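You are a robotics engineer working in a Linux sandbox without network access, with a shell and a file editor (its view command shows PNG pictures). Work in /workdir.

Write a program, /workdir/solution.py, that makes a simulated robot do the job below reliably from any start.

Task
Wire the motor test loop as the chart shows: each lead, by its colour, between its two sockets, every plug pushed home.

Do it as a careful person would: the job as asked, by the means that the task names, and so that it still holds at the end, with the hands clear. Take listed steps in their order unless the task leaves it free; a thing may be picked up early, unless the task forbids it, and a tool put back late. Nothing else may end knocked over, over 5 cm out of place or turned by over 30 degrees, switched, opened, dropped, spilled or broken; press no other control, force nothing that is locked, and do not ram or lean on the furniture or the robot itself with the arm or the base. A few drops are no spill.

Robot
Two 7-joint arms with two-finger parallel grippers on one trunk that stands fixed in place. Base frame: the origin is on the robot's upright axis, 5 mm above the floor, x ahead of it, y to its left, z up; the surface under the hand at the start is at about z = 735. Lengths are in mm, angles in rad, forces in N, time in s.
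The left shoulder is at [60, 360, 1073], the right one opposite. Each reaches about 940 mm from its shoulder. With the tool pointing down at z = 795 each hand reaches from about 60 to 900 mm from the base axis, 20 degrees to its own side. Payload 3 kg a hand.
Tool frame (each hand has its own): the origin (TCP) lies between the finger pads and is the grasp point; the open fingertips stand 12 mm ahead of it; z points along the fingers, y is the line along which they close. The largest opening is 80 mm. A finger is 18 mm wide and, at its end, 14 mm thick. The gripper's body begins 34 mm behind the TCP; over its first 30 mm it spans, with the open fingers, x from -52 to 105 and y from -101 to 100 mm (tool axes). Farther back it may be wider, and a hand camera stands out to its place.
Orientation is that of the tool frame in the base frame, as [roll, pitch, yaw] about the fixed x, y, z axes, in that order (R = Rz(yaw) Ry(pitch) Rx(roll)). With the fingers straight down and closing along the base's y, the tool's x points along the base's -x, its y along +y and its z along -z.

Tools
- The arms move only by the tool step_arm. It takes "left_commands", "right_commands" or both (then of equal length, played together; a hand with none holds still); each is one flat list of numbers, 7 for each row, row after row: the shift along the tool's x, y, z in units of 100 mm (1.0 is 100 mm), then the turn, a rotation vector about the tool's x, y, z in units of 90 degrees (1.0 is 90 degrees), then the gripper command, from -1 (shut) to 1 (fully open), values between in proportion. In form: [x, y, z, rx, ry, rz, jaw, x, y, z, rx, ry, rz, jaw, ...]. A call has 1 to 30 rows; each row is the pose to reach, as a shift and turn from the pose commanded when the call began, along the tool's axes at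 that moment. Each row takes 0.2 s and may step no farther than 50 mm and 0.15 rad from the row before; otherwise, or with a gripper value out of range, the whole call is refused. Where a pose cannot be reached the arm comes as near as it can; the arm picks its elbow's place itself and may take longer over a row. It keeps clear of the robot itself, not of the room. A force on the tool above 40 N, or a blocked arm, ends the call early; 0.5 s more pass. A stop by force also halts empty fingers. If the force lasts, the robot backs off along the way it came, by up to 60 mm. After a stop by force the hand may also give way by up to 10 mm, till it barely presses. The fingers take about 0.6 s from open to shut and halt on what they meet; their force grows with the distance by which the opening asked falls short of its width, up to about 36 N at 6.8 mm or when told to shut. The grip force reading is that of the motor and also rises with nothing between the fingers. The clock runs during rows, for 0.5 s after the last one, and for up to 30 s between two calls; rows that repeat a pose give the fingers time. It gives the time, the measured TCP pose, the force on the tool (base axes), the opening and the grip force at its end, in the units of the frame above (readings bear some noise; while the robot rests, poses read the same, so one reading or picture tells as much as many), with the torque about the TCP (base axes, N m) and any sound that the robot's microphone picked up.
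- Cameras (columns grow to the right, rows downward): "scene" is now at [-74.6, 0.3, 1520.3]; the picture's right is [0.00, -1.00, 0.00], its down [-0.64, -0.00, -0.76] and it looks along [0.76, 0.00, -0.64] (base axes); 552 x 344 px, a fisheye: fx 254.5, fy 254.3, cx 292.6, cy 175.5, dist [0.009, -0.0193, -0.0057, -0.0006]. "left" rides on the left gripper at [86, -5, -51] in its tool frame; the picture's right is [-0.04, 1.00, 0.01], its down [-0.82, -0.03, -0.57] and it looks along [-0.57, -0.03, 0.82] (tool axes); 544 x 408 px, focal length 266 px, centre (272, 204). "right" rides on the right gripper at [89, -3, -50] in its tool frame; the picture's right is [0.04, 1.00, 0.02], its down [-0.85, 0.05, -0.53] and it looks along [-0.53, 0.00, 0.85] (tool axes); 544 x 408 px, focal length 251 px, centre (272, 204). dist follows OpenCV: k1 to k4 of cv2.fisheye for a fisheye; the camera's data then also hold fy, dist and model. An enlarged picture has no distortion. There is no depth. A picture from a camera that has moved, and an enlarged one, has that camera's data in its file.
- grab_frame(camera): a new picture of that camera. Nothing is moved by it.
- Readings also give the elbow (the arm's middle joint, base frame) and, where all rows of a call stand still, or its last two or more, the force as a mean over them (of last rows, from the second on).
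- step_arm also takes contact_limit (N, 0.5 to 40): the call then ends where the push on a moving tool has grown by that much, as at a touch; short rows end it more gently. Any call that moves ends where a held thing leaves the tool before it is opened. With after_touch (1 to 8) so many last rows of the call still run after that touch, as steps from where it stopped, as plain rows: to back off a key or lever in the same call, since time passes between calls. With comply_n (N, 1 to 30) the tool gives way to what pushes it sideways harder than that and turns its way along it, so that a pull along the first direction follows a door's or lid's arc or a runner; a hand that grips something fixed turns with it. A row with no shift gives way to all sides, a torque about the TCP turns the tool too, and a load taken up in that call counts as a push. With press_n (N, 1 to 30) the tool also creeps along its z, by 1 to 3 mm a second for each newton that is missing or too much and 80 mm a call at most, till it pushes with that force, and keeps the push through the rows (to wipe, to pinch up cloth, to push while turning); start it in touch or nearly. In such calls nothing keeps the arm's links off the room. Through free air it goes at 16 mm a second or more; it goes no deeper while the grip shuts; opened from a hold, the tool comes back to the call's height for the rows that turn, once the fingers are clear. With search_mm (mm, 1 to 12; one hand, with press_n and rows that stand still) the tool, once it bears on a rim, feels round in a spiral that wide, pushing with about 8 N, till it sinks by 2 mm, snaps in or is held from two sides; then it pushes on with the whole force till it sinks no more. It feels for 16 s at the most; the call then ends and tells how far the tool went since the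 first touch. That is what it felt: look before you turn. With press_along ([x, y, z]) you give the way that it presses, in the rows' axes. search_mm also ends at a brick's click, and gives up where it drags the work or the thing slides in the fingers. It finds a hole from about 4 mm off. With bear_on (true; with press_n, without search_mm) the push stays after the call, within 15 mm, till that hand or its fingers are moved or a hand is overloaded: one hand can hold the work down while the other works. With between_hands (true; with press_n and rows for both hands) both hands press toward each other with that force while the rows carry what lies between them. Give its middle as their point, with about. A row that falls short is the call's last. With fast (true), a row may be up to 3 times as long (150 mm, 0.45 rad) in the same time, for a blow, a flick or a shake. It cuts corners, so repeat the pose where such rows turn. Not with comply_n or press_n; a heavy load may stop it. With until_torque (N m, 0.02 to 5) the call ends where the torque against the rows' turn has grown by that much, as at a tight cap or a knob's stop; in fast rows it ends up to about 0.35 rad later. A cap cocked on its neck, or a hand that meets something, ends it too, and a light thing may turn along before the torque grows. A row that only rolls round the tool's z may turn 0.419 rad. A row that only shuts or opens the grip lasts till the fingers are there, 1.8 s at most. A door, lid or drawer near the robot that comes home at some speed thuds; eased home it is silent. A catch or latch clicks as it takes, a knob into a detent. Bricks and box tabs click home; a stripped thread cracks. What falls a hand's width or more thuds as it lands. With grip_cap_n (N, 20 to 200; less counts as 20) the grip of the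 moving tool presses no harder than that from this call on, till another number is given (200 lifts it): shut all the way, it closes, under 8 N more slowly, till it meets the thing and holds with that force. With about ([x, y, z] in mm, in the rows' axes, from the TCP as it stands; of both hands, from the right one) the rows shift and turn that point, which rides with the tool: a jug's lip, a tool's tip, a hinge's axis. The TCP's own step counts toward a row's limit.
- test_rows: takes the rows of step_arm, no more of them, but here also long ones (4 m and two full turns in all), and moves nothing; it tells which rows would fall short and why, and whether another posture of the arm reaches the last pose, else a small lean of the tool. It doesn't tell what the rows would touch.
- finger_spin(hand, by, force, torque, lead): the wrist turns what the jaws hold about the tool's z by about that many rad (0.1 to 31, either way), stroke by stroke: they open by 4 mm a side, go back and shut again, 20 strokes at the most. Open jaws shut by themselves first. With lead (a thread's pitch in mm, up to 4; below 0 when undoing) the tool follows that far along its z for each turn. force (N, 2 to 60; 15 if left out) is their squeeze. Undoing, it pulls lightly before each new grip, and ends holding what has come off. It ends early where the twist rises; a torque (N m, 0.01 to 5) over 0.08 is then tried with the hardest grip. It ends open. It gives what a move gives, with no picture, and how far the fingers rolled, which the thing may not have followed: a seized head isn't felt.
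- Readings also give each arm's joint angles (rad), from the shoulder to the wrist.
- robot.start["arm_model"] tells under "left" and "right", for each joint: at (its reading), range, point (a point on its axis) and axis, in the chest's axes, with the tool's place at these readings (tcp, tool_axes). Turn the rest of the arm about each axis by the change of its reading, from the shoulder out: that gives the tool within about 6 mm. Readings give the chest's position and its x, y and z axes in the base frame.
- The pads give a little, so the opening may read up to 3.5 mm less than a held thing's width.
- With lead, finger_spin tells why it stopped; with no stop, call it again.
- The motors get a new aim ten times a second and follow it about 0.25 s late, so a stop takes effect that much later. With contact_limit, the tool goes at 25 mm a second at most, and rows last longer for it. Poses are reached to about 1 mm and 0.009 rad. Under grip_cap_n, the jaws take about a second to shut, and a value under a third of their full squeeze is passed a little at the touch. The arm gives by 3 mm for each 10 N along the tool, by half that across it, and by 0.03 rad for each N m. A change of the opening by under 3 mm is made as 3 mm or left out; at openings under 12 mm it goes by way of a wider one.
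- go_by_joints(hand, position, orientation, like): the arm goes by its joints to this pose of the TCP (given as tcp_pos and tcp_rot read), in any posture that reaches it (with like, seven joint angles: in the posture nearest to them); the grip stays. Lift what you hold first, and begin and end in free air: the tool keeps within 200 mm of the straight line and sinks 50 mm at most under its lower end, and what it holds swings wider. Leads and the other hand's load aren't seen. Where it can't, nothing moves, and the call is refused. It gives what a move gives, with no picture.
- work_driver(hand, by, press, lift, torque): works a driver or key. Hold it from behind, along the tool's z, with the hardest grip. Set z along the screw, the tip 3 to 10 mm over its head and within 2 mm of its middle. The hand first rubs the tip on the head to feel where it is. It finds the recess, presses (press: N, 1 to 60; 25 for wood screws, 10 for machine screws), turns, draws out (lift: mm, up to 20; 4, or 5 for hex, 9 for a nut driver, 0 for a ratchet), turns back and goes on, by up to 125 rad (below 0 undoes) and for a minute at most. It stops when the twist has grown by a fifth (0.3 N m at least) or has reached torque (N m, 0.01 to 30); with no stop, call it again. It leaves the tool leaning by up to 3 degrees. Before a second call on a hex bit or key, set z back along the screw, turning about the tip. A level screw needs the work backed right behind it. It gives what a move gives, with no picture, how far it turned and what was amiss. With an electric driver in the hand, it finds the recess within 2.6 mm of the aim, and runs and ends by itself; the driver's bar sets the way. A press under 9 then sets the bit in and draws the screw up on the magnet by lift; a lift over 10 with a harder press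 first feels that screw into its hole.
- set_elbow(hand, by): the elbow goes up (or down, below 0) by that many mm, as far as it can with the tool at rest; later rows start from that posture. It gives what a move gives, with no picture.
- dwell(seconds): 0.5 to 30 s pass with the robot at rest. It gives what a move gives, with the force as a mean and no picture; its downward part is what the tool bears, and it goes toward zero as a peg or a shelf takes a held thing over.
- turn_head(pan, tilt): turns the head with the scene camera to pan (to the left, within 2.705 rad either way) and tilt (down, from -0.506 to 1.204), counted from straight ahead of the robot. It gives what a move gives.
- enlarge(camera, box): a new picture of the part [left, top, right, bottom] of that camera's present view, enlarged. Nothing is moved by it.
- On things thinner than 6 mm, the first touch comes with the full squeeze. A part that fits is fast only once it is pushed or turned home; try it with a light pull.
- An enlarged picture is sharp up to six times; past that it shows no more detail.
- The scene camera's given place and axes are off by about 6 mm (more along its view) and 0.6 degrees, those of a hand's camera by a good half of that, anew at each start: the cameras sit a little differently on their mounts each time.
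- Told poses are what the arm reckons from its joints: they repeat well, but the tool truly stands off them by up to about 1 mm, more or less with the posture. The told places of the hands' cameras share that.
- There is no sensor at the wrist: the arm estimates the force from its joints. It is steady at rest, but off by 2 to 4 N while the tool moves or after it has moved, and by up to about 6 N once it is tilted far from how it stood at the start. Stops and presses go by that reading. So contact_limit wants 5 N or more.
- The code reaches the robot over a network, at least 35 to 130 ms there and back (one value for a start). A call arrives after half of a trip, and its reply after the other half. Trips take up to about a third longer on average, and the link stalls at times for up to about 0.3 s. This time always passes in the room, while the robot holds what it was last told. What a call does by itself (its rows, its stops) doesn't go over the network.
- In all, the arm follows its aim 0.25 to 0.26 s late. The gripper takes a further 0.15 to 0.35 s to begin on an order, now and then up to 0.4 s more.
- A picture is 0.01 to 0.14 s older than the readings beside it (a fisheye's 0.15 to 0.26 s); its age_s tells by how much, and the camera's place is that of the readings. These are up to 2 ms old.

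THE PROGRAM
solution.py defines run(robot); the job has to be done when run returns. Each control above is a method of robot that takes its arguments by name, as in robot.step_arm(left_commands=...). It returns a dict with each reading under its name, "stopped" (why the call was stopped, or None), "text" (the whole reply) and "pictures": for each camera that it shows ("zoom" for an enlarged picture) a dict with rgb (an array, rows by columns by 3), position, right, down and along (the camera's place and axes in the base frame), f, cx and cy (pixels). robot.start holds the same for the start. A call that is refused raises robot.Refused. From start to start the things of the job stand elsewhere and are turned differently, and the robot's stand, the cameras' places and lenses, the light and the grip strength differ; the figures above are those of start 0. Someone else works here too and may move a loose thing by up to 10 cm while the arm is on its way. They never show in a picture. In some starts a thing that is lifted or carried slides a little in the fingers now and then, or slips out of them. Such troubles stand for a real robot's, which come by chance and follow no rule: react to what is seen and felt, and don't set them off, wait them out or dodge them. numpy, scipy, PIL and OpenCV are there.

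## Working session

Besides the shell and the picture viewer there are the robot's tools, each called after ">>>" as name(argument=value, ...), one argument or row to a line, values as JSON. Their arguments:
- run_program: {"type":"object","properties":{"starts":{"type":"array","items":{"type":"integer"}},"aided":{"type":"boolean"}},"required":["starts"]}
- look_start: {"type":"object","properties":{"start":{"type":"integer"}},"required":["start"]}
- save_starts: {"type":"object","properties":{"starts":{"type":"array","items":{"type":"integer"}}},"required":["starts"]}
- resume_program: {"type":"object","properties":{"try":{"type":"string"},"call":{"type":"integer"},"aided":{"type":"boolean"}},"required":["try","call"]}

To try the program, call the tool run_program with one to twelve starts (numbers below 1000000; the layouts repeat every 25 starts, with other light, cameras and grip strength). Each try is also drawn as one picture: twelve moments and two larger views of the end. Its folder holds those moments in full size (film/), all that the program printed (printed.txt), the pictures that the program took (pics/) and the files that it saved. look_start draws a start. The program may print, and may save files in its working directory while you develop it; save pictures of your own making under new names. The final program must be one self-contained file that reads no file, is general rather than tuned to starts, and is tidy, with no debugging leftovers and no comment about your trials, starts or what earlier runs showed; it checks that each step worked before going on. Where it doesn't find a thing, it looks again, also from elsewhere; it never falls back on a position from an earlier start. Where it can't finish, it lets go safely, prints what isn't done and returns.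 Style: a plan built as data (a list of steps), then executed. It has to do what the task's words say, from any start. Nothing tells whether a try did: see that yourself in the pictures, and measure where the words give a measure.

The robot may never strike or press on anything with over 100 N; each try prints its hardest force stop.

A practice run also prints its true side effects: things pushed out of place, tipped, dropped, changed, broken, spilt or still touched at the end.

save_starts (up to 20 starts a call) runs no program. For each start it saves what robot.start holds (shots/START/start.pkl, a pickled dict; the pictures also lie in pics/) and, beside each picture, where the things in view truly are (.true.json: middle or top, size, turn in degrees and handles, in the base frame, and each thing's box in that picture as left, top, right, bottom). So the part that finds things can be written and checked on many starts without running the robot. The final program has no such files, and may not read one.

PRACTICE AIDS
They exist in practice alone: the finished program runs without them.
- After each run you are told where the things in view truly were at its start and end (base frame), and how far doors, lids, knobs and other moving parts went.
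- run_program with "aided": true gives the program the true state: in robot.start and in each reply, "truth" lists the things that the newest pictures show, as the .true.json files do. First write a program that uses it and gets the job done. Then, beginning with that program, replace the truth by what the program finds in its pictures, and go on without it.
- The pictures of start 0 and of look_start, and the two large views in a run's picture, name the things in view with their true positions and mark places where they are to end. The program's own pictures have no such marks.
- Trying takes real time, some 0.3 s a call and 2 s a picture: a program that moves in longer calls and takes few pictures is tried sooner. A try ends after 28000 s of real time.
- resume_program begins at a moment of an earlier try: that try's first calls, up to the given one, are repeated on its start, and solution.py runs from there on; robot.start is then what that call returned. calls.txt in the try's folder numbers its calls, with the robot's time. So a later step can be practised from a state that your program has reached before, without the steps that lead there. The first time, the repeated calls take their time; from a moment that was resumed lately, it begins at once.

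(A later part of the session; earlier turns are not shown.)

```bash
cd /workdir && cat src/e_plan.py
```

```text
# ---------------------------------------------------------------- choosing what to do with a lead

PLUG_TILTS = np.radians([30, 44])  # tilts at which a hand can push a plug home without meeting a box
GRIP_BEHIND = 19.0  # from the barrel's front to the middle of the grip
STANDOFF = 75.0  # how far short of home the hand stops to look at socket and plug
USABLE_LENGTH = 440.0  # from a seated plug's tail to the front of the other plug
HANG_HEIGHT, TOUCHDOWN_HEIGHT = 545.0, 500.0  # of a hand from which a whole lead hangs
OVERHANG = 62.0  # how far beside the fingers a cord hangs down
CARRY_HEIGHT, CLEAR_HEIGHT = 62.0, 150.0  # of the TCP: above the leads, and above everything
RELAY_COST, RAKE_COST = 3.0, 7.5  # against 0 for taking a free plug straight to its socket


@dataclass(frozen=True)
class Grasp:
    arm: Arm
    pose: Pose  # with the fingers on the table
    opening: float  # 0 for shut fingers that rake the lead along
    point: np.ndarray  # on the lead
    lead_heading: float  # of the lead there, towards the plug's pin
    to_front: float  # along the lead from there to the barrel's front
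    cost: float

    @property
    def is_rake(self):
        return self.opening == 0

    @property
    def on_barrel(self):
        return self.to_front < BARREL

    @property
    def flip(self):
        """0 if the plug is on the camera's side of the hand, else half a turn."""
        return np.pi * (np.cos(self.pose.heading - self.lead_heading) < 0)

    @property
    def can_plug(self):
        return self.on_barrel and not self.flip and self.pose.tilt >= PLUG_TILTS[0]


@dataclass(frozen=True)
class Transfer:
    """Take a lead along a way: to a socket, or to a place where it is better to take."""
    planner: "Planner"
    grasp: Grasp
    way: list
    cost: float
    socket: int = None


@dataclass
class Seat:
    """What is known of a plug that an arm has put into a socket."""
    arm: Arm
    snapped: bool = False
    is_home: bool = False


@dataclass
class Lead:
    colour: str
    sockets: list
    seated: dict = field(default_factory=dict)  # socket -> Seat
    setbacks: list = field(default_factory=list)  # grasps that came to nothing
    moved_last: bool = False
    tries: int = 0  # since a plug last went home

    @property
    def open_sockets(self):
        return [socket for socket in self.sockets if socket not in self.seated]

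    @property
    def is_connected(self):
        return not self.open_sockets and all(seat.is_home for seat in self.seated.values())


def low_stretch(tilt, height):
    """From where to where, ahead of the TCP, fingertips on the table are lower than height."""
    slope, way = np.tan(np.abs(tilt)) + 1e-6, np.where(tilt < 0, -1, 1)
    edge = FINGER_TIP * np.sin(tilt) - way * FINGER_HALF_WIDTH * np.cos(tilt)
    return edge - way * height * slope, edge + way * np.minimum(height / slope, 2 * FINGER_HALF_WIDTH * np.cos(tilt))


def cheapest(things):
    return sorted(things, key=lambda thing: thing.cost)


class Planner:
    """Finds the transfers that would bring one lead on, and what they cost."""

    def __init__(self, survey, skyline, arms, lead):
        self.survey, self.skyline, self.arms, self.lead = survey, skyline, arms, lead
        self.bench = bench = survey.bench
        self.inward = along(bench.heading)
        self.anchor = bench.sockets[min(lead.seated)] - 45 * self.inward if lead.seated else None
        self.plugs = survey.plugs(lead.colour)[:len(lead.open_sockets)]
        self.foreign = survey.clearances(lead.colour)[1]
        self.edge = survey.distances_to(~survey.on_table)

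    def offers(self):
        """Pairs of a rank and a transfer, the lowest rank first; None stands for "nothing lower follows".

        A lead that has been begun goes first, then those that lie close along the boxes.
        """
        depth = max((-self.bench.local(plug.behind(GRIP_BEHIND))[0] for plug in self.plugs), default=0)
        begun = self.lead.seated or self.lead.moved_last
        delay = (-6 if begun else np.clip(depth - 40, 0, 130) / 6 + depth / 100) + self.lead.tries ** 2 / 3

        def ranked(least, find):
            yield delay + least, None
            yield from ((delay + transfer.cost, transfer) for transfer in cheapest(find()))

        kinds = (0, self.direct_transfers), (RELAY_COST, self.relays), (RAKE_COST, self.rakes)
        return heapq.merge(*(ranked(*kind) for kind in kinds), key=lambda offer: offer[0])

    def direct_transfers(self):
        return [t for plug in self.plugs for t in self.pluggings(self.barrel_grasps(self.survey, self.arms, plug))]

    def relays(self):
        found = [self.barrel_grasps(self.survey, self.arms, plug) for plug in self.plugs]
        found += [self.cord_grasps(self.survey, self.arms, cord) for cord in self.loose_ends()]
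        return [transfer for grasps in found for transfer in self.layings(grasps)]

    def revised(self, transfer, table):
        """What the same hand could do in place of a transfer, going by the map of a closer look."""
        grasp, colour, arms = transfer.grasp, self.lead.colour, [transfer.grasp.arm]
        plugs = sorted(table.plugs(colour), key=lambda plug: length(plug.behind(grasp.to_front) - grasp.point) - 100 * plug.score)
        if grasp.on_barrel and plugs:
            grasps = self.barrel_grasps(table, arms, plugs[0])
            direct = self.pluggings(grasps)
            if any(transfer.cost < RELAY_COST for transfer in direct):
                return cheapest(direct)
            by_cord = self.cord_grasps(table, arms, table.cord(colour, plugs[0].front))
            return cheapest(direct + self.layings(grasps) + self.layings(by_cord))
        if grasp.on_barrel:
            return []
        cord = table.cord(colour, grasp.point)
        turns = wrap(2 * (cord.headings - grasp.lead_heading)) / 2
        cord = Cord(cord.points, grasp.lead_heading + turns,
                    grasp.to_front - (cord.points - grasp.point) @ along(grasp.lead_heading))
        near = (length(cord.points - grasp.point) < 30) & (np.abs(turns) < 0.8)
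        return cheapest(self.layings(self.cord_grasps(table, arms, cord.where(near))))

    def loose_ends(self):
        """The cord, once from each loose end. Where no plug is seen, the end is where the cord is lost."""
        survey, colour = self.survey, self.lead.colour
        ends = [survey.cord(colour, plug.front) for plug in self.plugs]
        points = survey.trace(colour)[0]
        if len(points) and len(ends) < len(self.lead.open_sockets):
            known = ends[0] if ends else survey.cord(colour, np.median(points, axis=0) if self.anchor is None else self.anchor)
            while len(ends) < len(self.lead.open_sockets):
                known = survey.cord(colour, known.points[known.distances.argmax()])
                ends.append(replace(known, distances=known.distances + 15))
        return ends

    # Taking hold

    def grasps(self, table, arms, cord, radius, styles):
        """The grasps that are free and in reach, the best first.

        Each style (turn of the hand from the lead, tilt, opening, cost) is tried at each point.
        """
        place, style = grid(range(len(cord.points)), range(len(styles))).astype(int).T
        points, headings, to_front = cord.points[place], cord.headings[place], cord.distances[place]
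        turn, tilt, opening, cost = np.asarray(styles)[style].T
        ahead, aside = along(headings + turn), across(headings + turn)
        positions = self.bench.at_height(points - ahead * np.mean(low_stretch(tilt, radius), axis=0)[:, None],
                                         finger_drop(tilt)[:, None])
        stations = np.linspace(*low_stretch(tilt, radius / 2 + 4), 4).T

        def room(distances, offsets):
            offsets = np.hstack([offsets, -offsets])
            spots = (positions[:, None, None] + ahead[:, None, None] * stations[:, :, None, None]
                     + aside[:, None, None] * offsets[:, None, :, None])
            return table.at(distances, spots).min((1, 2))

        own, foreign = table.clearances(self.lead.colour)
        under = opening[:, None] / 2 + np.linspace(0, FINGER_THICKNESS, 4)
        spare = room(foreign, np.hstack([under, opening[:, None] / 2 * np.linspace(0.1, 0.85, 4)]))
        astride = room(own, under + (3 if radius > CORD_RADIUS else 0))
        cost = cost + np.maximum(8 - spare, 0) ** 2 / 12 + np.maximum(3 - astride, 0) * 0.6
        cost += np.maximum(to_front - 60, 0) / 70 + self.penalty(points, tilt)
        found = []
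        for arm, width in itertools.product(arms, np.unique(opening)):
            wrist = arm.wrist_heading(headings + turn, positions)
            strain = arm.strain(positions, wrist, tilt)
            good = np.flatnonzero((opening == width) & (strain < 1) & (spare > 1) & (astride > 0.8))
            hands = positions[good, None] + arm.shape(width) @ tool_axes(wrist[good], tilt[good]).transpose(0, 2, 1)
            found += [Grasp(arm, Pose(positions[i], wrist[i], tilt[i]), width, points[i], headings[i],
                            to_front[i], cost[i] + strain[i]) for i in good[self.skyline.clears(hands)]]
        return cheapest(found)

    def penalty(self, points, tilt):
        """The added cost of trying again what has failed before."""
        return sum((length(points - failed.point) < 18) * (0.8 + 0.8 * (tilt == failed.pose.tilt))
                   for failed in self.lead.setbacks)

    def barrel_grasps(self, table, arms, plug):
        leans = [(0, PLUG_TILTS[0], 0), (0, PLUG_TILTS[1], 0.6), (0, 0, 0), (np.pi, 0, 0), (np.pi, PLUG_TILTS[0], 0.3)]
        skews = [(0, 22, 0), (0, 19, 0.4), (0, 16, 1.0), (20, 28, 0.6), (38, 40, 1.6), (52, 56, 2.8)]
        skews += [(-skew, opening, cost) for skew, opening, cost in skews if skew]
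        axis = plug.behind(np.linspace(0, BARREL + CONE, 9)[:, None])
        propped = 1.5 * (table.at(table.clearances(plug.colour)[1], axis).min() < 3)
        styles = [(flip + np.radians(skew), tilt, opening, cost + more + propped)
                  for flip, tilt, cost in leans for skew, opening, more in skews]
        barrel = Cord(plug.behind(GRIP_BEHIND)[None], np.array([plug.heading]), np.array([GRIP_BEHIND]))
        return self.grasps(table, arms, barrel, PLUG_RADIUS, styles)

    def cord_grasps(self, table, arms, cord):
        """Beside the boxes the hand only fits at a slant to the cord, which turns as the fingers shut."""
        styles = [(flip + way * np.radians(skew), np.radians(tilt), opening, (skew / 45) ** 2 + abs(tilt) / 40)
                  for flip in (0, np.pi) for tilt in (0, -15, 15, 30, 44)
                  for skew, opening in ((0, 15), (25, 25), (45, 38), (58, 52), (68, 72)) for way in {1, 1 - 2 * (skew > 0)}]
        cord = cord.where((cord.distances > BARREL + CONE + 16) & (cord.distances < 270))
        grasps = self.grasps(table, arms, cord, CORD_RADIUS, styles) if len(cord.points) else []
        return [grasp for grasp in grasps if grasp.to_front > BARREL + CONE + 4 + grasp.opening / 2]

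    def rakes(self):
        """Transfers that draw the cord away from the boxes with the shut fingertips."""
        bench, survey, found = self.bench, self.survey, []
        lanes = np.linspace(-30, 30, 11)
        runs = np.arange(0, 66, 5.0)
        for cord in self.loose_ends():
            cord = cord.where((bench.local(cord.points)[:, 0] > -90) & (cord.distances > 45) & (cord.distances < 270)
                              & (np.abs(np.sin(cord.headings - bench.heading)) > 0.75))
            for point, heading, distance in zip(cord.points, cord.headings, cord.distances):
                swept = grid(runs, lanes, [0])
                swept[:, 0] = np.abs(swept[:, 1]) * 0.4 - swept[:, 0]
                free = np.minimum.accumulate(survey.at(self.foreign, point + swept @ bench.axes).reshape(len(runs), -1).min(1))
                run = max(runs[free > 16].max(initial=0), 25)
                spare = survey.at(self.foreign, point + grid([4, 10, 16], [-14, 0, 14], [0]) @ bench.axes).min()
                slant = 14 * abs(np.tan(heading - bench.heading + np.pi / 2))
                cost = RAKE_COST + distance / 120 + max(16 - free[5], 0) / 6 + (65 - run) / 30 + 3 * (spare < 2)
                for arm, tilt, gap in itertools.product(self.arms, PLUG_TILTS, (9, 5, 2)):
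                    position = bench.at_height(point + (gap + slant - low_stretch(tilt, 0)[0]) * self.inward, finger_drop(tilt))
                    pose = Pose(position, arm.wrist_heading(bench.heading, position), tilt)
                    strain = arm.strain(position, pose.heading, tilt)
                    if strain < 1 and self.skyline.clears(position + arm.shape(0) @ pose.axes.T):
                        grasp = Grasp(arm, pose, 0, point, heading, distance,
                                      cost + strain + tilt / 2 + (9 - gap) ** 2 / 30 + self.penalty(point, tilt))
                        found.append(Transfer(self, grasp, [pose.shifted(-(run + gap) * self.inward)], grasp.cost))
        return cheapest(found)[:3]

    # Going to a socket

    def home_pose(self, arm, socket, tilt):
        """About where the hand is when its plug is home, or None if it cannot get there."""
        position = self.bench.sockets[socket] - GRIP_BEHIND * self.inward + (finger_drop(tilt) - PLUG_RADIUS) * UP
        pose = Pose(position, arm.wrist_heading(self.bench.heading, position), tilt)
        return pose if arm.strain(position, pose.heading, tilt) < 1 else None

    def pluggings(self, grasps):
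        """Transfers that take a plug to a socket, for the best grasp of each arm and tilt.

        The first plug of a lead is lifted till the lead hangs free, and the other one is landed on a free spot.
        """
        best, found = {}, []
        for grasp in grasps:
            if grasp.can_plug:
                best.setdefault((grasp.arm, grasp.pose.tilt), grasp)
        for grasp, socket in itertools.product(best.values(), self.lead.open_sockets):
            arm, home = grasp.arm, self.home_pose(grasp.arm, socket, grasp.pose.tilt)
            if home is None:
                continue
            cost = grasp.cost + arm.strain(home.position, home.heading, home.tilt)
            last = [home.shifted(-STANDOFF * self.inward + 15 * UP)]
            rest = [other for other in self.lead.open_sockets if other != socket]
            if rest:
                more, poses = self.landing(grasp, home, rest[0])
                cost, last = cost + more, poses + last
            else:
                cost += 4 * (abs(home.heading - grasp.pose.heading) > 3.6)
            if np.isfinite(cost):
                found.append(Transfer(self, grasp, self.carrying(arm, grasp.pose, last), cost, socket))
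        return found

    def carrying(self, arm, start, last):
        """The way from start through the last poses, over the lowest safe height."""
        z = max(self.bench.table_z + CARRY_HEIGHT, start.position[2])
        while not arm.passes(self.skyline, [start.at_z(z), last[0].at_z(max(z, last[0].position[2]))]):
            z += 12
        return [start.at_z(z), last[0].at_z(max(z, last[0].position[2])), *last]

    # Putting a plug down

    def spot_costs(self, points, headings, sockets, scatter):
        """The cost of leaving a plug, give or take scatter, at each point with each heading."""
        bench, survey = self.bench, self.survey
        cost = np.full(len(points), np.inf)
        for taker, socket, tilt in itertools.product(self.arms, sockets, PLUG_TILTS):
            if self.home_pose(taker, socket, tilt):
                positions, tilts = bench.at_height(points, finger_drop(tilt)), np.full(len(points), tilt)
                wrist = taker.wrist_heading(headings, positions)
                strain = np.max([taker.strain(positions, wrist + play, tilts) for play in (-0.3, 0.3)], axis=0)
                fits = (strain < 1) & (np.abs(wrist - bench.heading) < np.pi)
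                way = length(points - bench.sockets[socket])
                cost = np.minimum(cost, np.where(fits, strain + way / 500 + 2 * (tilt - PLUG_TILTS[0]), np.inf))
        turn = np.minimum(np.abs(wrap(headings - bench.heading)) + 0.4, np.pi / 2)
        cost[-bench.local(points)[:, 0] < np.maximum(102 * np.sin(turn), 50) + scatter] = np.inf
        cost[survey.at(self.edge, points) < 35 + scatter] = np.inf
        cost += np.maximum(110 - survey.at(survey.distances_to(survey.bulky), points), 0) / 40
        patch = grid([-14, 0, 16], [-22, -11, 0, 11, 22])
        patches = points[:, None] + along(headings)[:, None] * patch[:, :1] + across(headings)[:, None] * patch[:, 1:]
        return cost + 4 * np.exp(-survey.at(self.foreign, patches).min(1) / scatter)

    def landing(self, grasp, home, rest):
        """The cost and the poses of hanging the lead free and landing its tail for the socket rest."""
        bench, arm = self.bench, grasp.arm
        spots = grid(np.arange(-215, -60, 10), np.arange(-340, 381, 10), [0])
        points, beside = bench.world(spots), spots[:, 1] - bench.local(home.position)[1]
        headings = bench.heading + np.arctan2(beside / 2, spots[:, 0] + 300)
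        hands = bench.at_height(points + OVERHANG * self.inward, HANG_HEIGHT)
        strain = arm.strain(hands, np.full(len(hands), home.heading), np.full(len(hands), home.tilt))
        cost = self.spot_costs(points, headings, [rest], 25) + np.where(strain < 1, 0.5 * strain, np.inf)
        cost[(np.abs(beside) < 80) | (length(points - home.position) > USABLE_LENGTH - 70)] = np.inf
        cost += 1.5 * (beside * bench.local(bench.sockets[rest] - home.position + bench.origin)[1] < 0)
        best = cost.argmin()
        hang = replace(home, position=hands[best])
        touchdown = hang.at_z(bench.table_z + TOUCHDOWN_HEIGHT)

        # The lead is drawn out along itself, so the hand rises close to where it took hold.
        way = length(hands - grasp.point) + 1000 * (strain > 0.7) + 2 * np.abs(spots[:, 0] + 160)
        top = replace(home, position=hands[(way + 3 * np.maximum(np.abs(spots[:, 1]) - bench.half_length, 0)).argmin()])
        return 0.5 * cost[best], [top, hang, touchdown, touchdown.shifted(-130 * (along(headings[best]) + UP))]

    def laying(self, grasp, start=None):
        """The transfer that lays the grasped end where a hand can take it to its socket; else None."""
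        bench, survey, arm, tilt = self.bench, self.survey, grasp.arm, grasp.pose.tilt
        spots = grid(np.arange(-250, -60, 12), np.arange(-336, 373, 12), np.radians(np.arange(-120, 121, 20)))
        points, headings = bench.world(spots * [1, 1, 0]), bench.heading + spots[:, 2]
        trail = grasp.to_front - GRIP_BEHIND
        cost = self.spot_costs(points, headings, self.lead.open_sockets, 14 + trail / 6)
        points, headings, cost = (values[np.isfinite(cost)] for values in (points, headings, cost))

        # The hand sets the dangling plug on its spot, and lays the cord down as it backs away.
        height = finger_drop(tilt) + 22 + trail
        tops = bench.at_height(points - min(0.8 * trail, OVERHANG) * along(headings), height)
        drops = bench.at_height(points - trail * along(headings), finger_drop(tilt))
        wrist, tilts = arm.wrist_heading(headings + grasp.flip, drops), np.full(len(points), tilt)
        strain = np.maximum(arm.strain(drops, wrist, tilts), arm.strain(tops, wrist, tilts))
        cost += np.where(strain < 1, 0.5 * strain, np.inf) + (wrist - grasp.pose.heading) ** 2 / 8
        cost += length(drops - grasp.point) / 500 + np.maximum(22 - survey.at(self.foreign, drops), 0) / 30
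        cost[survey.at(self.edge, drops) < 25] = np.inf
        if self.anchor is not None:
            taut = np.maximum(length(drops - self.anchor), length(tops - self.anchor)) + grasp.to_front - USABLE_LENGTH
            cost[taut > 0] = np.inf

        # A cord that is left bent or pushed together springs back and takes the plug along.
        before, behind = (survey.cord(self.lead.colour, grasp.point + way * along(grasp.lead_heading)) for way in (15, -20))
        if len(before.points) == len(behind.points) > 0:
            cord = before.where(before.distances >= behind.distances)
            if len(cord.points):
                lie = drops - cord.points[np.abs(cord.distances - 190).argmin()]
                cost += 0.6 * wrap(headings - heading_of(lie)) ** 2 + np.maximum(130 - length(lie), 0) / 60
        for i in np.argsort(cost)[:200]:
            top, goal = Pose(tops[i], wrist[i], tilt), Pose(drops[i], wrist[i], tilt)
            if np.isfinite(cost[i]) and arm.passes(self.skyline, [top, goal]):
                way = self.carrying(arm, start or grasp.pose, [top, goal])
                return Transfer(self, grasp, way, RELAY_COST + grasp.cost + 0.5 * cost[i])
        return None

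    def layings(self, grasps):
        """Transfers that lay the lead down, for the best grasp of each arm and way round."""
        best = {}
        for grasp in grasps:
            if grasp.cost < grasps[0].cost + 2.5:
                best.setdefault((grasp.arm, grasp.flip), grasp)
        return [transfer for transfer in map(self.laying, best.values()) if transfer]
```

```bash
cd /workdir && cat src/f_job.py
```

```text
# ---------------------------------------------------------------- the job

LOOK_OPENING, LOOK_TILT = 60.0, np.radians(40)
SIDE_FORCE, REST_FORCE, TOUCH_FORCE, SNAG_FORCE, SEARCH_FORCE, PULL_FORCE = 2, 4, 6, 9, 10, 18
PUSHES = ((26, 0.0), (28, 0.035), (28, -0.07), (30, 0.035))  # the force, and how far the hand leans meanwhile
SPRING_STROKE = 8.0  # a pin that is less than this short of home only needs pushing
LARGEST_GAP = 3.0  # that a picture may show between a box and a plug that has snapped in
MOST_TRANSFERS = 45


class Job:
    """The robot, what it has found out, and the steps that it can take."""

    def __init__(self, robot):
        self.robot = robot
        self.head = Head(robot)
        self.arms = [Arm(robot, "left"), Arm(robot, "right")]
        self.bench = None
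        self.skyline = None
        self.sighting = None  # the picture in which the boxes were found, and the sockets' pixels
        self.leads = []
        self.sockets_for = {}  # arm -> the sockets' places as that arm reckons them
        self.transfers_left = MOST_TRANSFERS

    @property
    def inward(self):
        return along(self.bench.heading)

    @property
    def seated(self):
        return {socket: seat for lead in self.leads for socket, seat in lead.seated.items()}

    @property
    def unconnected(self):
        done = [lead.colour for lead in self.leads if lead.is_connected]
        return [colour for colour in COLOURS if colour not in done]

    def facing_boxes(self, arm, position, tilt):
        return Pose(position, arm.wrist_heading(self.bench.heading, position), tilt)

    def park(self, but=None):
        table_z = self.bench.table_z if self.bench else ROUGH_TABLE_Z
        for arm in self.arms:
            if arm is not but:
                arm.park(table_z + CLEAR_HEIGHT)

    # Finding things

    def find_boxes(self):
        for pan, tilt in ((0.04, 0.68), (0.15, 0.62), (-0.1, 0.72), (0.45, 0.68), (-0.4, 0.68)):
            self.head.aim(pan, tilt)
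            near = 800 * along(pan) + (ROUGH_TABLE_Z + SOCKET_HEIGHT) * UP
            view = self.head.look(near, 2.6)
            pixels = find_terminals(view, near, SOCKET_RADIUS, (112, 152), 0.365)
            if pixels is not None:
                self.bench = Bench(view.on_plane(pixels, near))
                self.sighting = view.picture, pixels
                return
        raise Setback("the row of boxes is not to be seen")

    def read_chart(self):
        for aside, zoom in ((0, 3.6), (100, 5), (-100, 5), (0, 5), (280, 3.6), (-280, 3.6)):
            near = self.bench.world([280, aside, 170])
            view = self.head.look(near, zoom)
            terminals = find_terminals(view, near, 7.0, (62, 104), 0.42)
            wiring = terminals is not None and read_wiring(view, terminals)
            if wiring:
                self.leads = [Lead(colour, sockets) for colour, sockets in wiring.items()]
                return
        raise Setback("the chart cannot be read")

    def sweep_poses(self, arm, back, height):
        """Poses along the row, from the arm's own end, that show each box from both sides."""
        middles = self.bench.local(self.bench.sockets)[:, 1].reshape(BOXES, 2).mean(1)
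        stops = np.r_[middles[0] + 45, (middles[1:] + middles[:-1]) / 2, middles[-1] - 45]
        for aside in stops[::arm.side]:
            pose = self.facing_boxes(arm, self.bench.world([-back, aside, height]), LOOK_TILT)
            if arm.strain(pose.position, pose.heading, pose.tilt) < 1:
                yield pose

    def sight_sockets(self, arm, back, height):
        """The sockets that one hand's camera can place from two sides, by their numbers."""
        sights = [[] for _ in self.bench.sockets]
        offset, shifts = np.zeros(3), []
        for pose in self.sweep_poses(arm, back, height):
            if not arm.try_move(pose, opening=40):
                break
            if len(shifts) < 2 and arm.calibrate_camera():
                shifts.append(arm.camera_shift)
            view = arm.look()
            for number, guess in enumerate(self.bench.sockets):
                if view.shows(guess + offset, -25):
                    seen = find_socket(view, guess + offset, self.bench.heading, number % 2, 42)
                    if seen is not None:
                        sights[number].append((view.picture, view.project(seen)))
                        offset = (seen - guess) * 0.7
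        self.park()
        if not shifts:
            raise Setback(f"the {arm.name} camera does not make out its fingers")
        arm.camera_shift = np.mean(shifts, axis=0)
        found = {}
        for number, pairs in enumerate(sights):
            views = [(View(picture, arm.camera_shift), pixel) for picture, pixel in pairs]
            if len(views) > 1:
                point, miss = meet([v.origin for v, _ in views], [v.origin + v.rays(pixel) for v, pixel in views])
                if miss < 2.5:
                    found[number] = point
        return found

    def measure_sockets(self):
        found = {arm: {} for arm in self.arms}
        for back, height in ((115, 75), (95, 90), (135, 100)):
            for arm in self.arms:
                found[arm] = {**self.sight_sockets(arm, back, height), **found[arm]}
            places = [[own[n] for own in found.values() if n in own] for n in range(2 * BOXES)]
            if all(places):
                self.bench = Bench([np.mean(place, axis=0) for place in places])
                self.head.register(*self.sighting, self.bench.sockets)
                for arm, own in found.items():
                    self.sockets_for[arm] = [own.get(n, shared) for n, shared in enumerate(self.bench.sockets)]
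                return
        raise Setback("not all sockets can be measured")

    def survey(self, arm=None):
        """Map the table with the scene camera, or one side of it with that arm's camera."""
        self.park()
        bench, hulls = self.bench, self.seated_hulls()
        if arm is None:
            views = [self.head.look(bench.world([-130, aside, 0]), 5.2) for aside in (60, -230, 360)]
        else:
            middle = bench.world([-140, 55 + arm.side * 190, 0])
            arm.move(self.facing_boxes(arm, middle + 350 * UP, np.radians(35)), opening=80)
            views = [arm.look(middle + aside * bench.axes[1], 2) for aside in (0, -220, 220)]
            hulls += [arm.to_base(finger) for finger in finger_hulls(arm.opening)]
            self.park()
        corners = bench.world(grid([-420, 75], [-460, 580], [0]))
        if bench.outline is None:
            bench.outline = TableMap(bench, views, corners, 1.0, 3.5).table_outline()
        table = TableMap(bench, views, corners, 1.0, 3.5, hulls)
        self.skyline = Skyline(bench, table, self.seated)
        return table

    def feel_table(self):
        """Better the table's height: each hand touches the freest spot on its side."""
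        survey, bench, rises = self.survey(), self.bench, []
        free = survey.distances_to(survey.labels != TABLE)
        for arm in self.arms:
            spots = bench.world(grid(np.arange(-250, -80, 10), arm.side * np.arange(0, 330, 10), [FINGER_TIP]))
            spot = spots[survey.at(free, spots).argmax()]
            pose = Pose(spot, arm.wrist_heading(bench.heading + np.pi, spot), 0.0)
            rises.append(self.touch_down(arm, pose, 15, 8))
            self.park()
        if np.ptp(rises) > 3:
            rises = [min(rises)]
        bench.origin = bench.origin + np.mean(rises) * UP

    def seated_hulls(self):
        plug = grid([-BARREL - CONE, 0], [-7, 7], [-7, 7]) @ self.bench.axes
        return [self.bench.sockets[socket] + plug for socket in self.seated]

    def reach(self, arm, pose, opening):
        """Take an empty hand to a pose, over the top of everything unless the straight way is free."""
        over = max(self.bench.table_z + CLEAR_HEIGHT, pose.position[2])
        detour = [arm.aim.at_z(max(over, arm.aim.position[2])), pose.at_z(over)]
        arm.move(*([] if arm.passes(self.skyline, [arm.aim, pose], opening) else detour), pose, opening=opening)

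    def look_pose(self, grasp):
        """A pose above a grasp from which the hand's camera has it in the middle of the picture."""
        arm = grasp.arm
        sight = arm.camera_place + 165 * arm.camera_axes[:, 2]
        pose = replace(grasp.pose, position=grasp.point - grasp.pose.axes @ sight)
        while not arm.passes(self.skyline, [pose, grasp.pose.at_z(pose.position[2])], LOOK_OPENING):
            pose = pose.shifted(12 * UP)
        return pose

    def look_closely(self, grasp):
        arm = grasp.arm
        self.reach(arm, self.look_pose(grasp), LOOK_OPENING)
        hulls = [arm.to_base(finger) for finger in finger_hulls(arm.opening)] + self.seated_hulls()
        corners = grasp.point + grid([-110, 110], [-110, 110], [0])
        return TableMap(self.bench, [arm.look(grasp.point, 1.7)], corners, 0.5, grasp.point[2] - self.bench.table_z, hulls)

    # Handling a lead

    def seat_next_plug(self):
        """Bring one more plug home; leads that cannot be taken as they lie are laid out first."""
        while self.transfers_left > 0:
            self.transfers_left -= 1
            transfer = self.choose_transfer()
            lead, arm = transfer.planner.lead, transfer.grasp.arm
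            arm.sounds.clear()
            lead.tries += 1
            try:
                transfer = self.confirm(transfer)
                self.carry_out(transfer)
            except Setback as setback:
                print(f"{lead.colour} lead: {setback}; trying again")
                lead.setbacks.append(transfer.grasp)
                self.give_up(transfer)
            if arm.last_heard("pop"):
                for seat in self.seated.values():
                    seat.is_home = False
                self.inspect()
            elif transfer.socket in lead.seated:
                self.check_seat(lead, transfer.socket)
            if transfer.socket in lead.seated:
                for lead in self.leads:
                    lead.tries = 0
                return
        raise Setback("the leads have been moved often enough")

    def choose_transfer(self):
        for onlooker in (None, *self.arms):
            survey = self.survey(onlooker)
            offers = [Planner(survey, self.skyline, self.arms, lead).offers() for lead in self.leads if lead.open_sockets]
            transfer = self.first_in_reach(t for _, t in heapq.merge(*offers, key=lambda offer: offer[0]) if t)
            if transfer:
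                return transfer
        raise Setback("no lead can be taken as it lies")

    def first_in_reach(self, transfers):
        for transfer in itertools.islice(transfers, 25):
            grasp = transfer.grasp
            if grasp.arm.can_follow([self.look_pose(grasp), grasp.pose, *transfer.way]):
                return transfer
        return None

    def confirm(self, transfer):
        """Look from the hand and fit the transfer to what lies there now."""
        if transfer.grasp.is_rake:
            return transfer
        for _ in range(3):
            planned = transfer.grasp
            transfer = self.first_in_reach(transfer.planner.revised(transfer, self.look_closely(planned)))
            if transfer is None:
                raise Setback("seen from close by, it cannot be taken there")
            if length(transfer.grasp.point - planned.point) < 36:
                return transfer
        raise Setback("it does not lie where it was seen")

    def carry_out(self, transfer):
        grasp, arm, way = transfer.grasp, transfer.grasp.arm, transfer.way
        rise = self.touch_down(arm, grasp.pose, grasp.opening, 3)
        if rise > (3.0 if grasp.on_barrel else 2.0):
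            raise Setback("a finger came down on something")
        for lead in self.leads:
            lead.moved_last = lead is transfer.planner.lead
        if grasp.is_rake:
            self.rake(arm, way[0].shifted(rise * UP))
            return
        arm.set_opening(0)
        self.check_hold(grasp)
        front = arm.to_tool(grasp.point + min(rise, 1) * UP + grasp.to_front * along(grasp.pose.heading)) * [1, 0, 1]
        self.draw_out(grasp, *way[:2])
        if transfer.socket is None:
            arm.move(*way[2:-1], step=14)
            self.lay_down(arm, way[-1])
        else:
            arm.move(*way[2:], step=14)
            self.check_hold(grasp)
            self.plug_in(arm, transfer.planner.lead, transfer.socket, front)

    def touch_down(self, arm, pose, opening, doubt):
        """Feel for the table with the fingers, slowly within doubt of pose; gives how much higher it is."""
        z = np.clip(arm.aim.position[2] - self.bench.table_z, CARRY_HEIGHT, CLEAR_HEIGHT) + self.bench.table_z
        self.reach(arm, pose.at_z(z), opening)
        arm.move(pose.at_z(self.bench.table_z + CARRY_HEIGHT), step=30)
        arm.move(pose.shifted(14 * UP), step=4)
        arm.take_measured_as_aim()
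        arm.try_move(pose.shifted(doubt * UP), step=2, contact_limit=TOUCH_FORCE)
        arm.try_move(pose.shifted(-(doubt + 1) * UP), step=0.8, contact_limit=TOUCH_FORCE)
        return arm.position[2] - pose.position[2]

    def draw_out(self, grasp, above, goal):
        """Lift the lead and take it to goal; it is put back if it holds the hand back twice."""
        arm = grasp.arm
        for _ in range(2):
            lifted = arm.aim.at_z(max(above.position[2], arm.position[2]))
            arrived = arm.try_move(lifted, goal, step=25, contact_limit=SNAG_FORCE)
            self.check_hold(grasp)
            if arrived:
                return
        arm.try_move(grasp.pose.at_z(min(above.position[2], arm.position[2])), step=14)
        self.lay_down(arm, grasp.pose)
        raise Setback("it is caught on something")

    @staticmethod
    def check_hold(grasp):
        least, most = (6.5, 11.5) if grasp.on_barrel else (0.6, 8.0)
        if not least < grasp.arm.opening < most:
            raise Setback(f"the fingers do not hold it (they are {grasp.arm.opening} mm apart)")

    def lay_down(self, arm, pose):
        arm.try_move(pose.shifted(20 * UP), step=14)
        arm.try_move(pose.shifted(2 * UP), step=2.5, contact_limit=SNAG_FORCE)
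        self.release(arm)

    def rake(self, arm, end):
        arm.try_move(arm.aim.at_z(end.position[2] + 0.5), step=1)
        arm.try_move(end.shifted(0.5 * UP), step=5, contact_limit=SNAG_FORCE + 3)
        arm.move(arm.aim.shifted(5 * self.inward + UP), arm.aim.shifted(5 * self.inward + 30 * UP), step=6)

    def release(self, arm):
        """Open the hand wide before it leaves, as a cord may spring up between the fingers."""
        arm.set_opening(20)
        low, high = arm.aim.shifted(12 * UP), arm.aim.shifted(45 * UP)
        arm.try_move(low, step=5)
        arm.set_opening(next((width for width in (75, 55, 35) if arm.passes(self.skyline, [low, high], width)), 20))
        arm.try_move(high, step=7)

    def give_up(self, transfer):
        """Put a lead that is still in the hand down on a free spot."""
        grasp, arm = transfer.grasp, transfer.grasp.arm
        if arm.is_shut and transfer.socket in self.seated:
            self.leave_plug(arm)
        if arm.is_shut and arm.opening > 0.6 and arm.position[2] > grasp.pose.position[2] + 8:
            laying = transfer.planner.laying(grasp, arm.aim)
            if laying and arm.can_follow(laying.way) and arm.try_move(*laying.way[:-1], contact_limit=SNAG_FORCE):
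                self.lay_down(arm, laying.way[-1])
        self.let_go(arm)

    def let_go(self, arm):
        """Lower whatever a shut hand may still hold to the table, clear of the boxes, and open it."""
        if not arm.is_shut:
            return
        down = arm.aim.at_z(self.bench.table_z + finger_drop(arm.aim.tilt))
        if arm.position[2] > down.position[2] + 8:
            for _ in range(12):
                if self.bench.local(down.position)[0] < -110 and arm.passes(self.skyline, [down]):
                    break
                down = down.shifted(-15 * self.inward)
            arm.try_move(down.at_z(arm.aim.position[2]), down.shifted(14 * UP), contact_limit=SNAG_FORCE)
        self.release(arm)

    # Plugging in

    def plug_in(self, arm, lead, number, front):
        """Push the plug in the hand home. front is its barrel's front as taken, in the tool's axes."""
        standoff, socket = arm.aim, self.sight_socket(arm, number)
        for lift in (0, 4.5, -4.5):
            view = arm.look(arm.to_base(front) - 10 * self.inward, 2.5)
            seen = fit_plug(view, lead.colour, arm.to_base(front), self.bench.heading, NOSE_OUTLINE, 12)
            if seen is None or not -5 < (seen - arm.to_base(front)) @ self.inward < 10:
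                raise Setback("the plug does not sit well in the fingers")
            home = replace(standoff, position=socket - standoff.axes @ (arm.to_tool(seen) * [1, 0, 1]))
            seat = lead.seated[number] = Seat(arm)
            if self.insert(arm, socket, home, lift):
                seat.snapped = seat.is_home = self.push(arm, socket)
                self.leave_plug(arm)
                return
            arm.move(arm.aim.shifted(-25 * self.inward), step=2, contact_limit=PULL_FORCE)
            del lead.seated[number]
            arm.move(standoff, step=15)
        raise Setback("the plug does not go in")

    def sight_socket(self, arm, number):
        """A socket's place, bettered by a look from where the hand is."""
        socket = self.sockets_for[arm][number]
        view = arm.look(socket, 2.5)
        seen = find_socket(view, socket, self.bench.heading, number % 2, 6)
        if seen is None:
            return socket
        ray = view.rays(view.project(seen))
        return view.origin + ray * ((socket - view.origin) @ ray)

    def insert(self, arm, socket, home, lift):
        """Feel the pin into its hole, starting higher by lift; tells whether it only needs pushing now.

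        A plug that is not level in the fingers binds, and is leaned till it slides.
        """
        def short():
            return (home.position - arm.position) @ self.inward

        aim = home.shifted(lift * UP)
        arm.move(aim.shifted(-(PIN + 22) * self.inward), step=15)
        for gap in (12, 4):
            arm.move(aim.shifted(-(PIN + gap) * self.inward), step=2.5)
            arm.take_measured_as_aim()
        arm.try_move(aim, step=1.5, contact_limit=TOUCH_FORCE)
        if short() > SPRING_STROKE:
            arm.press(self.inward, SEARCH_FORCE, 3, search_mm=5)
        for lean in np.copysign(1, arm.position[2] - home.position[2]) * np.radians([3, 3, 3, 3, -15, -3]):
            if SPRING_STROKE < short() < PIN - 1.5:
                self.press_leaning(arm, socket, SEARCH_FORCE, 8, lean)
        return short() < SPRING_STROKE

    def press_leaning(self, arm, socket, force, rows, lean):
        """Press into a socket, giving way to all sides, and lean about it if there is room."""
        pose = arm.aim.leaned(lean, socket)
        has_room = self.skyline.clears(pose.position + arm.shape()[arm.shape()[:, 2] < -30] @ pose.axes.T)
        arm.press(self.inward, force, rows, pose if has_room else None, comply_n=SIDE_FORCE)

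    def push(self, arm, socket):
        """Push the held plug, then ease off lest the hand jump as it opens; tells whether it snapped in."""
        for force, lean in PUSHES:
            self.press_leaning(arm, socket, force, 14, lean)
            if arm.last_heard("snap", "pop") == "snap":
                break
        arm.press(self.inward, REST_FORCE, 8, comply_n=SIDE_FORCE)
        return arm.last_heard("snap", "pop") == "snap"

    def leave_plug(self, arm):
        arm.set_opening(19)
        arm.move(arm.aim.shifted(22 * UP - 6 * self.inward), step=8)

    def seat_pose(self, arm, number, back, height, tilt):
        """A pose facing a socket, back from it and above it."""
        return self.facing_boxes(arm, self.sockets_for[arm][number] - back * self.inward + height * UP, tilt)

    def seat_gap(self, arm, colour, number):
        """How far a plug of this colour is seen to stand out of a socket; None if there is none."""
        socket = self.sockets_for[arm][number]
        for back in (60, 85):
            self.reach(arm, self.seat_pose(arm, number, back, 55, LOOK_TILT), 40)
            view = arm.look(socket - 20 * self.inward, 3)
            front = fit_plug(view, colour, socket - 5 * self.inward, self.bench.heading, TAIL_OUTLINE, 9)
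            if front is not None:
                return (socket - front) @ self.inward
        return None

    def check_seat(self, lead, number):
        """Look at a socket that should have the lead's plug, and push that again if it may not be home."""
        seat = lead.seated[number]
        for _ in range(2):
            gap = self.seat_gap(seat.arm, lead.colour, number)
            if gap is None and not seat.is_home:
                print(f"{lead.colour} lead: a plug is not in its socket; trying again")
                del lead.seated[number]
            if gap is None or (seat.is_home and gap < LARGEST_GAP):
                return
            seat.snapped = seat.is_home = self.push_again(seat.arm, number, gap) or seat.snapped

    def push_again(self, arm, number, gap):
        """Take a new hold of a plug in a socket, and push; tells whether it snapped in."""
        tilt = PLUG_TILTS[0]
        pose = self.seat_pose(arm, number, gap + GRIP_BEHIND + 4, finger_drop(tilt) - PLUG_RADIUS - 3, tilt)
        arm.move(pose.shifted(25 * UP), opening=20)
        arm.try_move(pose, step=3, contact_limit=TOUCH_FORCE)
        arm.sounds.clear()
        arm.set_opening(0)
        snapped = self.push(arm, self.sockets_for[arm][number])
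        self.leave_plug(arm)
        return snapped

    def inspect(self):
        """Look again at every plug that has been put in."""
        for arm, number, lead in itertools.product(self.arms, range(2 * BOXES), self.leads):
            if number in lead.seated and lead.seated[number].arm is arm:
                self.park(but=arm)
                self.check_seat(lead, number)


@dataclass(frozen=True)
class Step:
    title: str
    action: object


PREPARATION = [
    Step("clear the view", Job.park),
    Step("find the boxes", Job.find_boxes),
    Step("read the chart", Job.read_chart),
    Step("measure the sockets", Job.measure_sockets),
    Step("feel for the table", Job.feel_table),
]
CLOSING = [Step("take the hands away", Job.park)]
WIRING_ROUNDS = 5


def wiring_plan(job):
    """One step for each socket that still lacks its plug, and a check of them all."""
    steps = [Step("plug in an end", Job.seat_next_plug) for lead in job.leads for _ in lead.open_sockets]
    return steps + [Step("check the plugs", Job.inspect)]


def execute(job, plan):
    """Take the steps in their order, up to the first that fails; tells whether all worked."""
    for step in plan:
        try:
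            step.action(job)
        except (Setback, job.robot.Refused) as trouble:
            print(f"Could not {step.title}: {trouble}")
            for arm in job.arms:
                job.let_go(arm)
            return False
    return True


def run(robot):
    job = Job(robot)
    if execute(job, PREPARATION):
        for _ in range(WIRING_ROUNDS):
            if job.unconnected and job.transfers_left:
                execute(job, wiring_plan(job))
    execute(job, CLOSING)
    print(f"Not done: the {', '.join(job.unconnected)} lead(s)." if job.unconnected else "All leads are connected.")
```

```bash
cd /workdir && cat dev/hooks.py dev/build.sh dev/ed.py dev/tr.sh dev/dv.py dev/p.py dev/tp.py; ls runs | tail -30
```

```text
# ---- development hooks
import pickle, time, traceback
_log={};_out=open('trace.txt','w');_T0=time.time();_S={'n':0,'truth':None,'clock':0,'ctx':'','pic':0}
_print=print
np.set_printoptions(precision=1,suppress=True,linewidth=200)
def note(*a): _print('%3d %4.0f'%(_S['n'],_S['clock']),*a,file=_out,flush=True)
def print(*a): note('PRINT',*a); _print(*a)
class _R:
    def __init__(s,r): s.r=r; s.start=r.start; s.Refused=r.Refused
    def __getattr__(s,name):
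        def f(**kw):
            _S['n']+=1
            try: r=getattr(s.r,name)(**kw)
            except s.Refused as e: note('REFUSED',name,e); raise
            _S['truth']=r.get('truth'); _S['clock']=r.get('clock',_S['clock'])
            if name=='test_rows' and 'short' in r['text']: note('  test',r['text'][:130])
            if name=='step_arm':
                h='left' if 'left_commands' in kw else 'right'
                ex={k:v for k,v in r.items() if not k.startswith(('left_','right_','chest','head ','truth','pictures','text','clock','stopped','stops so','left joints','right joints'))}
                st=r['stopped'] or ''
                if 'search_mm' in kw or (ex=={'heard':'snap'} and _S.get('home') is not None): pass
                elif ex or (st and ('as was asked' not in st or kw.get('contact_limit',0)>6)): note('  reply',st[15:110],ex,r[h+'_wrist_force'],r[h+'_opening'])
            for c,p in r['pictures'].items():
                _S['pic']+=1; j=_S.get('job'); cam=kw.get('camera')
                arm=[a for a in j.arms if a.name==cam] if j else []
                _log[_S['pic']]=dict({k:v for k,v in p.items() if k!='rgb'},file='%03d_%s.png'%(_S['pic'],c),cam=cam,ctx=_S['ctx'],truth=r.get('truth'),call=_S['n'],
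                    **(dict(pose=(arm[0].position,arm[0].axes),opening=arm[0].opening,shift=arm[0].camera_shift) if arm else {}))
            return r
        return f
_NAMES={v:k for k,v in vars(Job).items() if callable(v)}
def _safe(f,*a):
    try: f(*a)
    except Exception: note('HOOK',traceback.format_exc())
def _wrap(cls,name,pre=None,post=None):
    if not hasattr(cls,name): return
    o=getattr(cls,name)
    def f(s,*a,**k):
        c=_S['ctx'];_S['ctx']=name if cls is Job else c
        if pre: _safe(pre,s,*a)
        try: r=o(s,*a,**k)
        finally: _S['ctx']=c
        if post: _safe(post,s,r,*a)
        return r
    setattr(cls,name,f)
def _tp(j,colour): return [j.bench.local(o['centre']).round().astype(int).tolist()+[o['tilt']] for o in _S['truth'] or [] if o['name']==colour+' plug']
def _tr(j,t):
    if t is None: return 'none'
    g=t.grasp;b=j.bench;D=lambda a:int(round(np.degrees(a)));e=t.way[-1];X=lambda p:b.local(p)[:2].round().astype(int).tolist()
    if t.socket is not None:
        what='socket %d'%t.socket
        if len(t.way)>3: what+=' top %s land %s %d'%(X(t.way[2].position),X(t.way[3].position-OVERHANG*b.axes[0]),D(wrap(heading_of(t.way[-3].position-t.way[-2].position)-b.heading)))
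    elif g.is_rake: what='rake to %s'%X(e.position)
    else: what='lay %s %d'%(X(e.position+(g.to_front-11)*along(e.heading-g.flip)),D(wrap(e.heading-g.flip-b.heading)))
    return '%s %s at %s lead %d hand %d tilt %d op %d front %.0f cost %.1f/%.1f -> %s'%(t.planner.lead.colour,g.arm.name[0].upper(),X(g.point),D(wrap(g.lead_heading-b.heading)),D(g.pose.heading-b.heading),D(g.pose.tilt),g.opening,g.to_front,g.cost,t.cost,what)
_PAL=np.array([(0,0,255),(0,230,255),(0,200,0),(255,80,0),(0,0,0),(170,170,170),(255,255,255),(90,60,90)],np.uint8)
def _map(j,m,*a):
    im=_PAL[m.labels]; im[m.bulky]=(200,200,120); cv2.imwrite('map%03d.png'%_S['pic'],im[::-1,::-1]); _log['seated',_S['pic']]=list(j.seated); _log['leads',_S['pic']]=[(l.colour,l.sockets,list(l.seated),l.moved_last) for l in j.leads]
def _ms(j,r):
    note('sockets',j.bench.origin,round(np.degrees(j.bench.heading),1),'head',j.head.shift,np.degrees(j.head.turn),[a.camera_shift for a in j.arms],'true table',[o['foot_top_z'][0] for o in _S['truth'] or [] if 'plug' in o['name']][:2])
_wrap(Job,'__init__',None,lambda j,r,*a:_S.update(job=j))
_wrap(Job,'measure_sockets',None,_ms)
_wrap(Job,'read_chart',None,lambda j,r:note([(l.colour,l.sockets) for l in j.leads]))
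_wrap(Job,'survey',None,_map);_wrap(Job,'look_closely',None,_map)
def _pl(j,t):
    p=t.planner; note('== p%d'%_S['pic'],_tr(j,t)); note('   saw',[(p.bench.local(q.behind(11))[:2].round().astype(int).tolist(),int(np.degrees(wrap(q.heading-p.bench.heading))),round(float(q.score),2)) for q in p.plugs],_tp(j,p.lead.colour))
_wrap(Job,'confirm',_pl,lambda j,r,t:note('   do p%d'%_S['pic'],_tr(j,r)))
_wrap(Job,'touch_down',None,lambda j,r,arm,p,o,d:(_S.update(rise=r),(d>3 or o==0 or r>1.5) and note('   touch %.1f op %.1f'%(r,arm.opening))))
_wrap(Arm,'set_opening',None,lambda a,r,o:o==0 and note('   took rise %.1f op %.1f grip %.0f'%(_S['rise'],a.opening,a.reply[a.name+'_grip_force'])))
_wrap(Arm,'send',None,lambda a,r,*k:_S.get('home') is not None and _S['path'].append((_S['job'].bench.axes@(a.position-_S['home'])).round(1).tolist()))
_fp=fit_plug
def fit_plug(v,c,f,h,o,r):
    g=_fp(v,c,f,h,o,r); _S['fit']=None if g is None else round(float((g-f)@along(h))-5*(o is TAIL_OUTLINE),1); return g
_wrap(Job,'plug_in')
_wrap(Job,'insert',lambda j,arm,s,home,l:_S.update(home=home.position,path=[]),lambda j,r,*a:(note('   insert p%d'%_S['pic'],r,'nose',_S['fit'],_S['path'][3:]),_S.update(home=None)))
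_wrap(Job,'check_seat',None,lambda j,r,l,n:note('   seat p%d'%_S['pic'],n,n in l.seated and l.seated[n].is_home,_S['fit'],_tp(j,l.colour)))
_wrap(Job,'push',lambda j,arm,s:_S.update(home=arm.position,path=[]),lambda j,r,*a:(note('   push',r,_S['path']),_S.update(home=None)))
_wrap(Job,'push_again',lambda j,arm,n,g:note('   PUSH HOME',n,g))
_wrap(Job,'inspect',lambda j:note('   INSPECT'))
PREPARATION=[replace(p,action=getattr(Job,_NAMES[p.action])) for p in PREPARATION]
_run=run
def run(robot):
    try: _run(_R(robot))
    except Exception as e: note(traceback.format_exc()); _print('CRASH',repr(e))
    finally:
        j=_S.get('job'); note('real time %.0f'%(time.time()-_T0))
        if j and j.bench: _log['job']=dict(sockets=j.bench.sockets,origin=j.bench.origin,outline=j.bench.outline,head=(j.head.shift,j.head.turn))
        pickle.dump(_log,open('log.pkl','wb'))
#!/bin/bash
cd /workdir; if [ "$1" = final ]; then cat src/*.py > solution.py; else cat src/*.py dev/hooks.py "$@" > solution.py; fi; python3 -m py_compile solution.py && wc -l solution.py
def edit(f,*pairs):
    p='/workdir/'+f; s=open(p).read()
    for a,b in zip(pairs[::2],pairs[1::2]):
        if isinstance(a,tuple):
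            i=s.index(a[0]); j=s.index(a[1],i) if a[1] else len(s); s=s[:i]+b+s[j:]
        else:
            assert s.count(a)==1,(s.count(a),a); s=s.replace(a,b)
    open(p,'w').write(s)
#!/bin/bash
# tr.sh run [from call] [to call]
awk -v a=${2:-0} -v b=${3:-99999} '$1+0>=a && $1+0<=b' /workdir/runs/$1/trace.txt | sed 's/, /,/g; s/  */ /g; s/the force on the tool changed by as much as was asked; the commanded pose.*{/SNAG {/; s/the right tool went since the first touch/went/; s/the left tool went since the first touch/went/' | cut -c1-170
import sys,pickle,time,glob;sys.path.insert(0,'/workdir/dev')
from m import montage
for f in sorted(glob.glob('/workdir/src/*.py')): exec(compile(open(f).read(),f,'exec'))
np.set_printoptions(precision=1,suppress=True,linewidth=200)
PAL=np.array([(0,0,255),(0,230,255),(0,200,0),(255,80,0),(0,0,0),(170,170,170),(255,255,255),(90,60,90)],np.uint8)
def draw(m,plugs=(),k=1):
    im=PAL[m.labels].copy(); im[m.bulky]=(200,200,120)
    im=cv2.resize(im,None,fx=k,fy=k,interpolation=cv2.INTER_NEAREST)
    for p in plugs:
        a,b=[tuple(int(v*k) for v in m.indices(m.seen_at(q))[::-1]) for q in(p.behind(28),p.behind(-14))]
        cv2.arrowedLine(im,a,b,(255,0,255),1,tipLength=.2)
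    return np.ascontiguousarray(im[::-1,::-1])
def load(run):
    import os
    d=glob.glob('/workdir/runs/%s'%run)[0]; L=pickle.load(open(d+'/log.pkl','rb'))
    fs=sorted([f for f in os.listdir(d+'/pics') if f.endswith('.png') and not f.startswith('000_')],key=lambda f:int(f.split('_')[0]))
    for k,f in enumerate(fs,1):
        if k in L: L[k]['file']=d+'/pics/'+f
    return L
def pic(L,k):
    if 'rgb' not in L[k]: L[k]['rgb']=cv2.imread(L[k]['file'])[...,::-1].copy()
    return L[k]
def bench_of(L):
    b=Bench(L['job']['sockets']); b.origin=L['job']['origin']; b.outline=L['job']['outline']; return b
def survey_of(L,k):
    b=bench_of(L); V=[View(pic(L,i),*L['job']['head']) for i in(k-2,k-1,k)]; seated=L['seated',k]
    plug=grid([-BARREL-CONE,0],[-7,7],[-7,7])@b.axes
    return b,V,TableMap(b,V,b.world(grid([-420,75],[-460,580],[0])),1.0,3.5,[b.sockets[s]+plug for s in seated]),seated
exec(open('/workdir/dev/dv.py').read())
# p.py cols width run k k mK ... run2 k ...
a=sys.argv[1:];cols=int(a.pop(0));w=int(a.pop(0));ims=[];names=[]
for x in a:
    if 'start' in x: r=x;L=load(r); continue
    if x[0]=='m': im=cv2.imread('/workdir/runs/%s/map%03d.png'%(r,int(x[1:])))
    elif x[0]=='o':
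        b,V,m,_=survey_of(L,int(x[1:])); P=b.world(np.dstack([*np.meshgrid(np.arange(40,-330,-1.),np.arange(500,-420,-1.),indexing='ij'),np.full((370,920),3.5)]))
        im=np.zeros(P.shape,np.uint8)
        for v in V[::-1]: k=v.shows(P); im[k]=v.resample(P)[k][:,::-1]
    else: im=cv2.imread(L[int(x)]['file'])
    ims.append(im);names.append(x)
montage(ims,'/workdir/dev/v.png',cols,names,w)
exec(open('/workdir/dev/dv.py').read())
h=open('/workdir/dev/hooks.py').read(); exec(h[h.index('def _tr(j,t):'):h.index('_PAL=')])
class FR:
    def __init__(s,n): s.start=pickle.load(open('/workdir/shots/%d/start.pkl'%n,'rb'))
W={'red': [1, 3], 'yellow': [2, 7], 'green': [6, 9], 'blue': [5, 8], 'black': [0, 4]}
def show(b,m,seated,n,top=3,leads=None):
    arms=[Arm(FR(n),x) for x in('left','right')]; sk=Skyline(b,m,seated)
    class J: bench=b
    for c,s in W.items():
        lead=Lead(c,s,[x for x in s if x in seated],[])
        if not lead.open_sockets: continue
        t=time.time(); p=Planner(m,sk,arms,lead); o=[(r,x) for r,x in p.offers() if x]
        print(c,len(o),'%.1fs'%(time.time()-t),[(b.local(q.behind(11))[:2].round().astype(int).tolist(),int(np.degrees(wrap(q.heading-b.heading)))) for q in p.plugs])
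        for r,x in o[:top]: print('   %.1f'%r,_tr(J,x))
if __name__=='__main__':
    L=load(sys.argv[1]); t=time.time(); b,V,m,seated=survey_of(L,int(sys.argv[2])); print('map %.1fs'%(time.time()-t))
    show(b,m,seated,int(sys.argv[1].split('start')[1])%25)
    cv2.imwrite('/workdir/dev/v.png',draw(m,[p for c in COLOURS for p in m.plugs(c)[:2]]))
020_start17
020_start2
020_start3
020_start4
020_start9
021_start2
022_start10
022_start11
022_start13
022_start14
022_start16
022_start5
022_start6
022_start8
023_start13
024_start14
025_start16
026_start13
027_start16
028_start8
029_start8
030_start10
031_start10
031_start11
031_start13
031_start14
031_start16
031_start18
031_start19
031_start6
```

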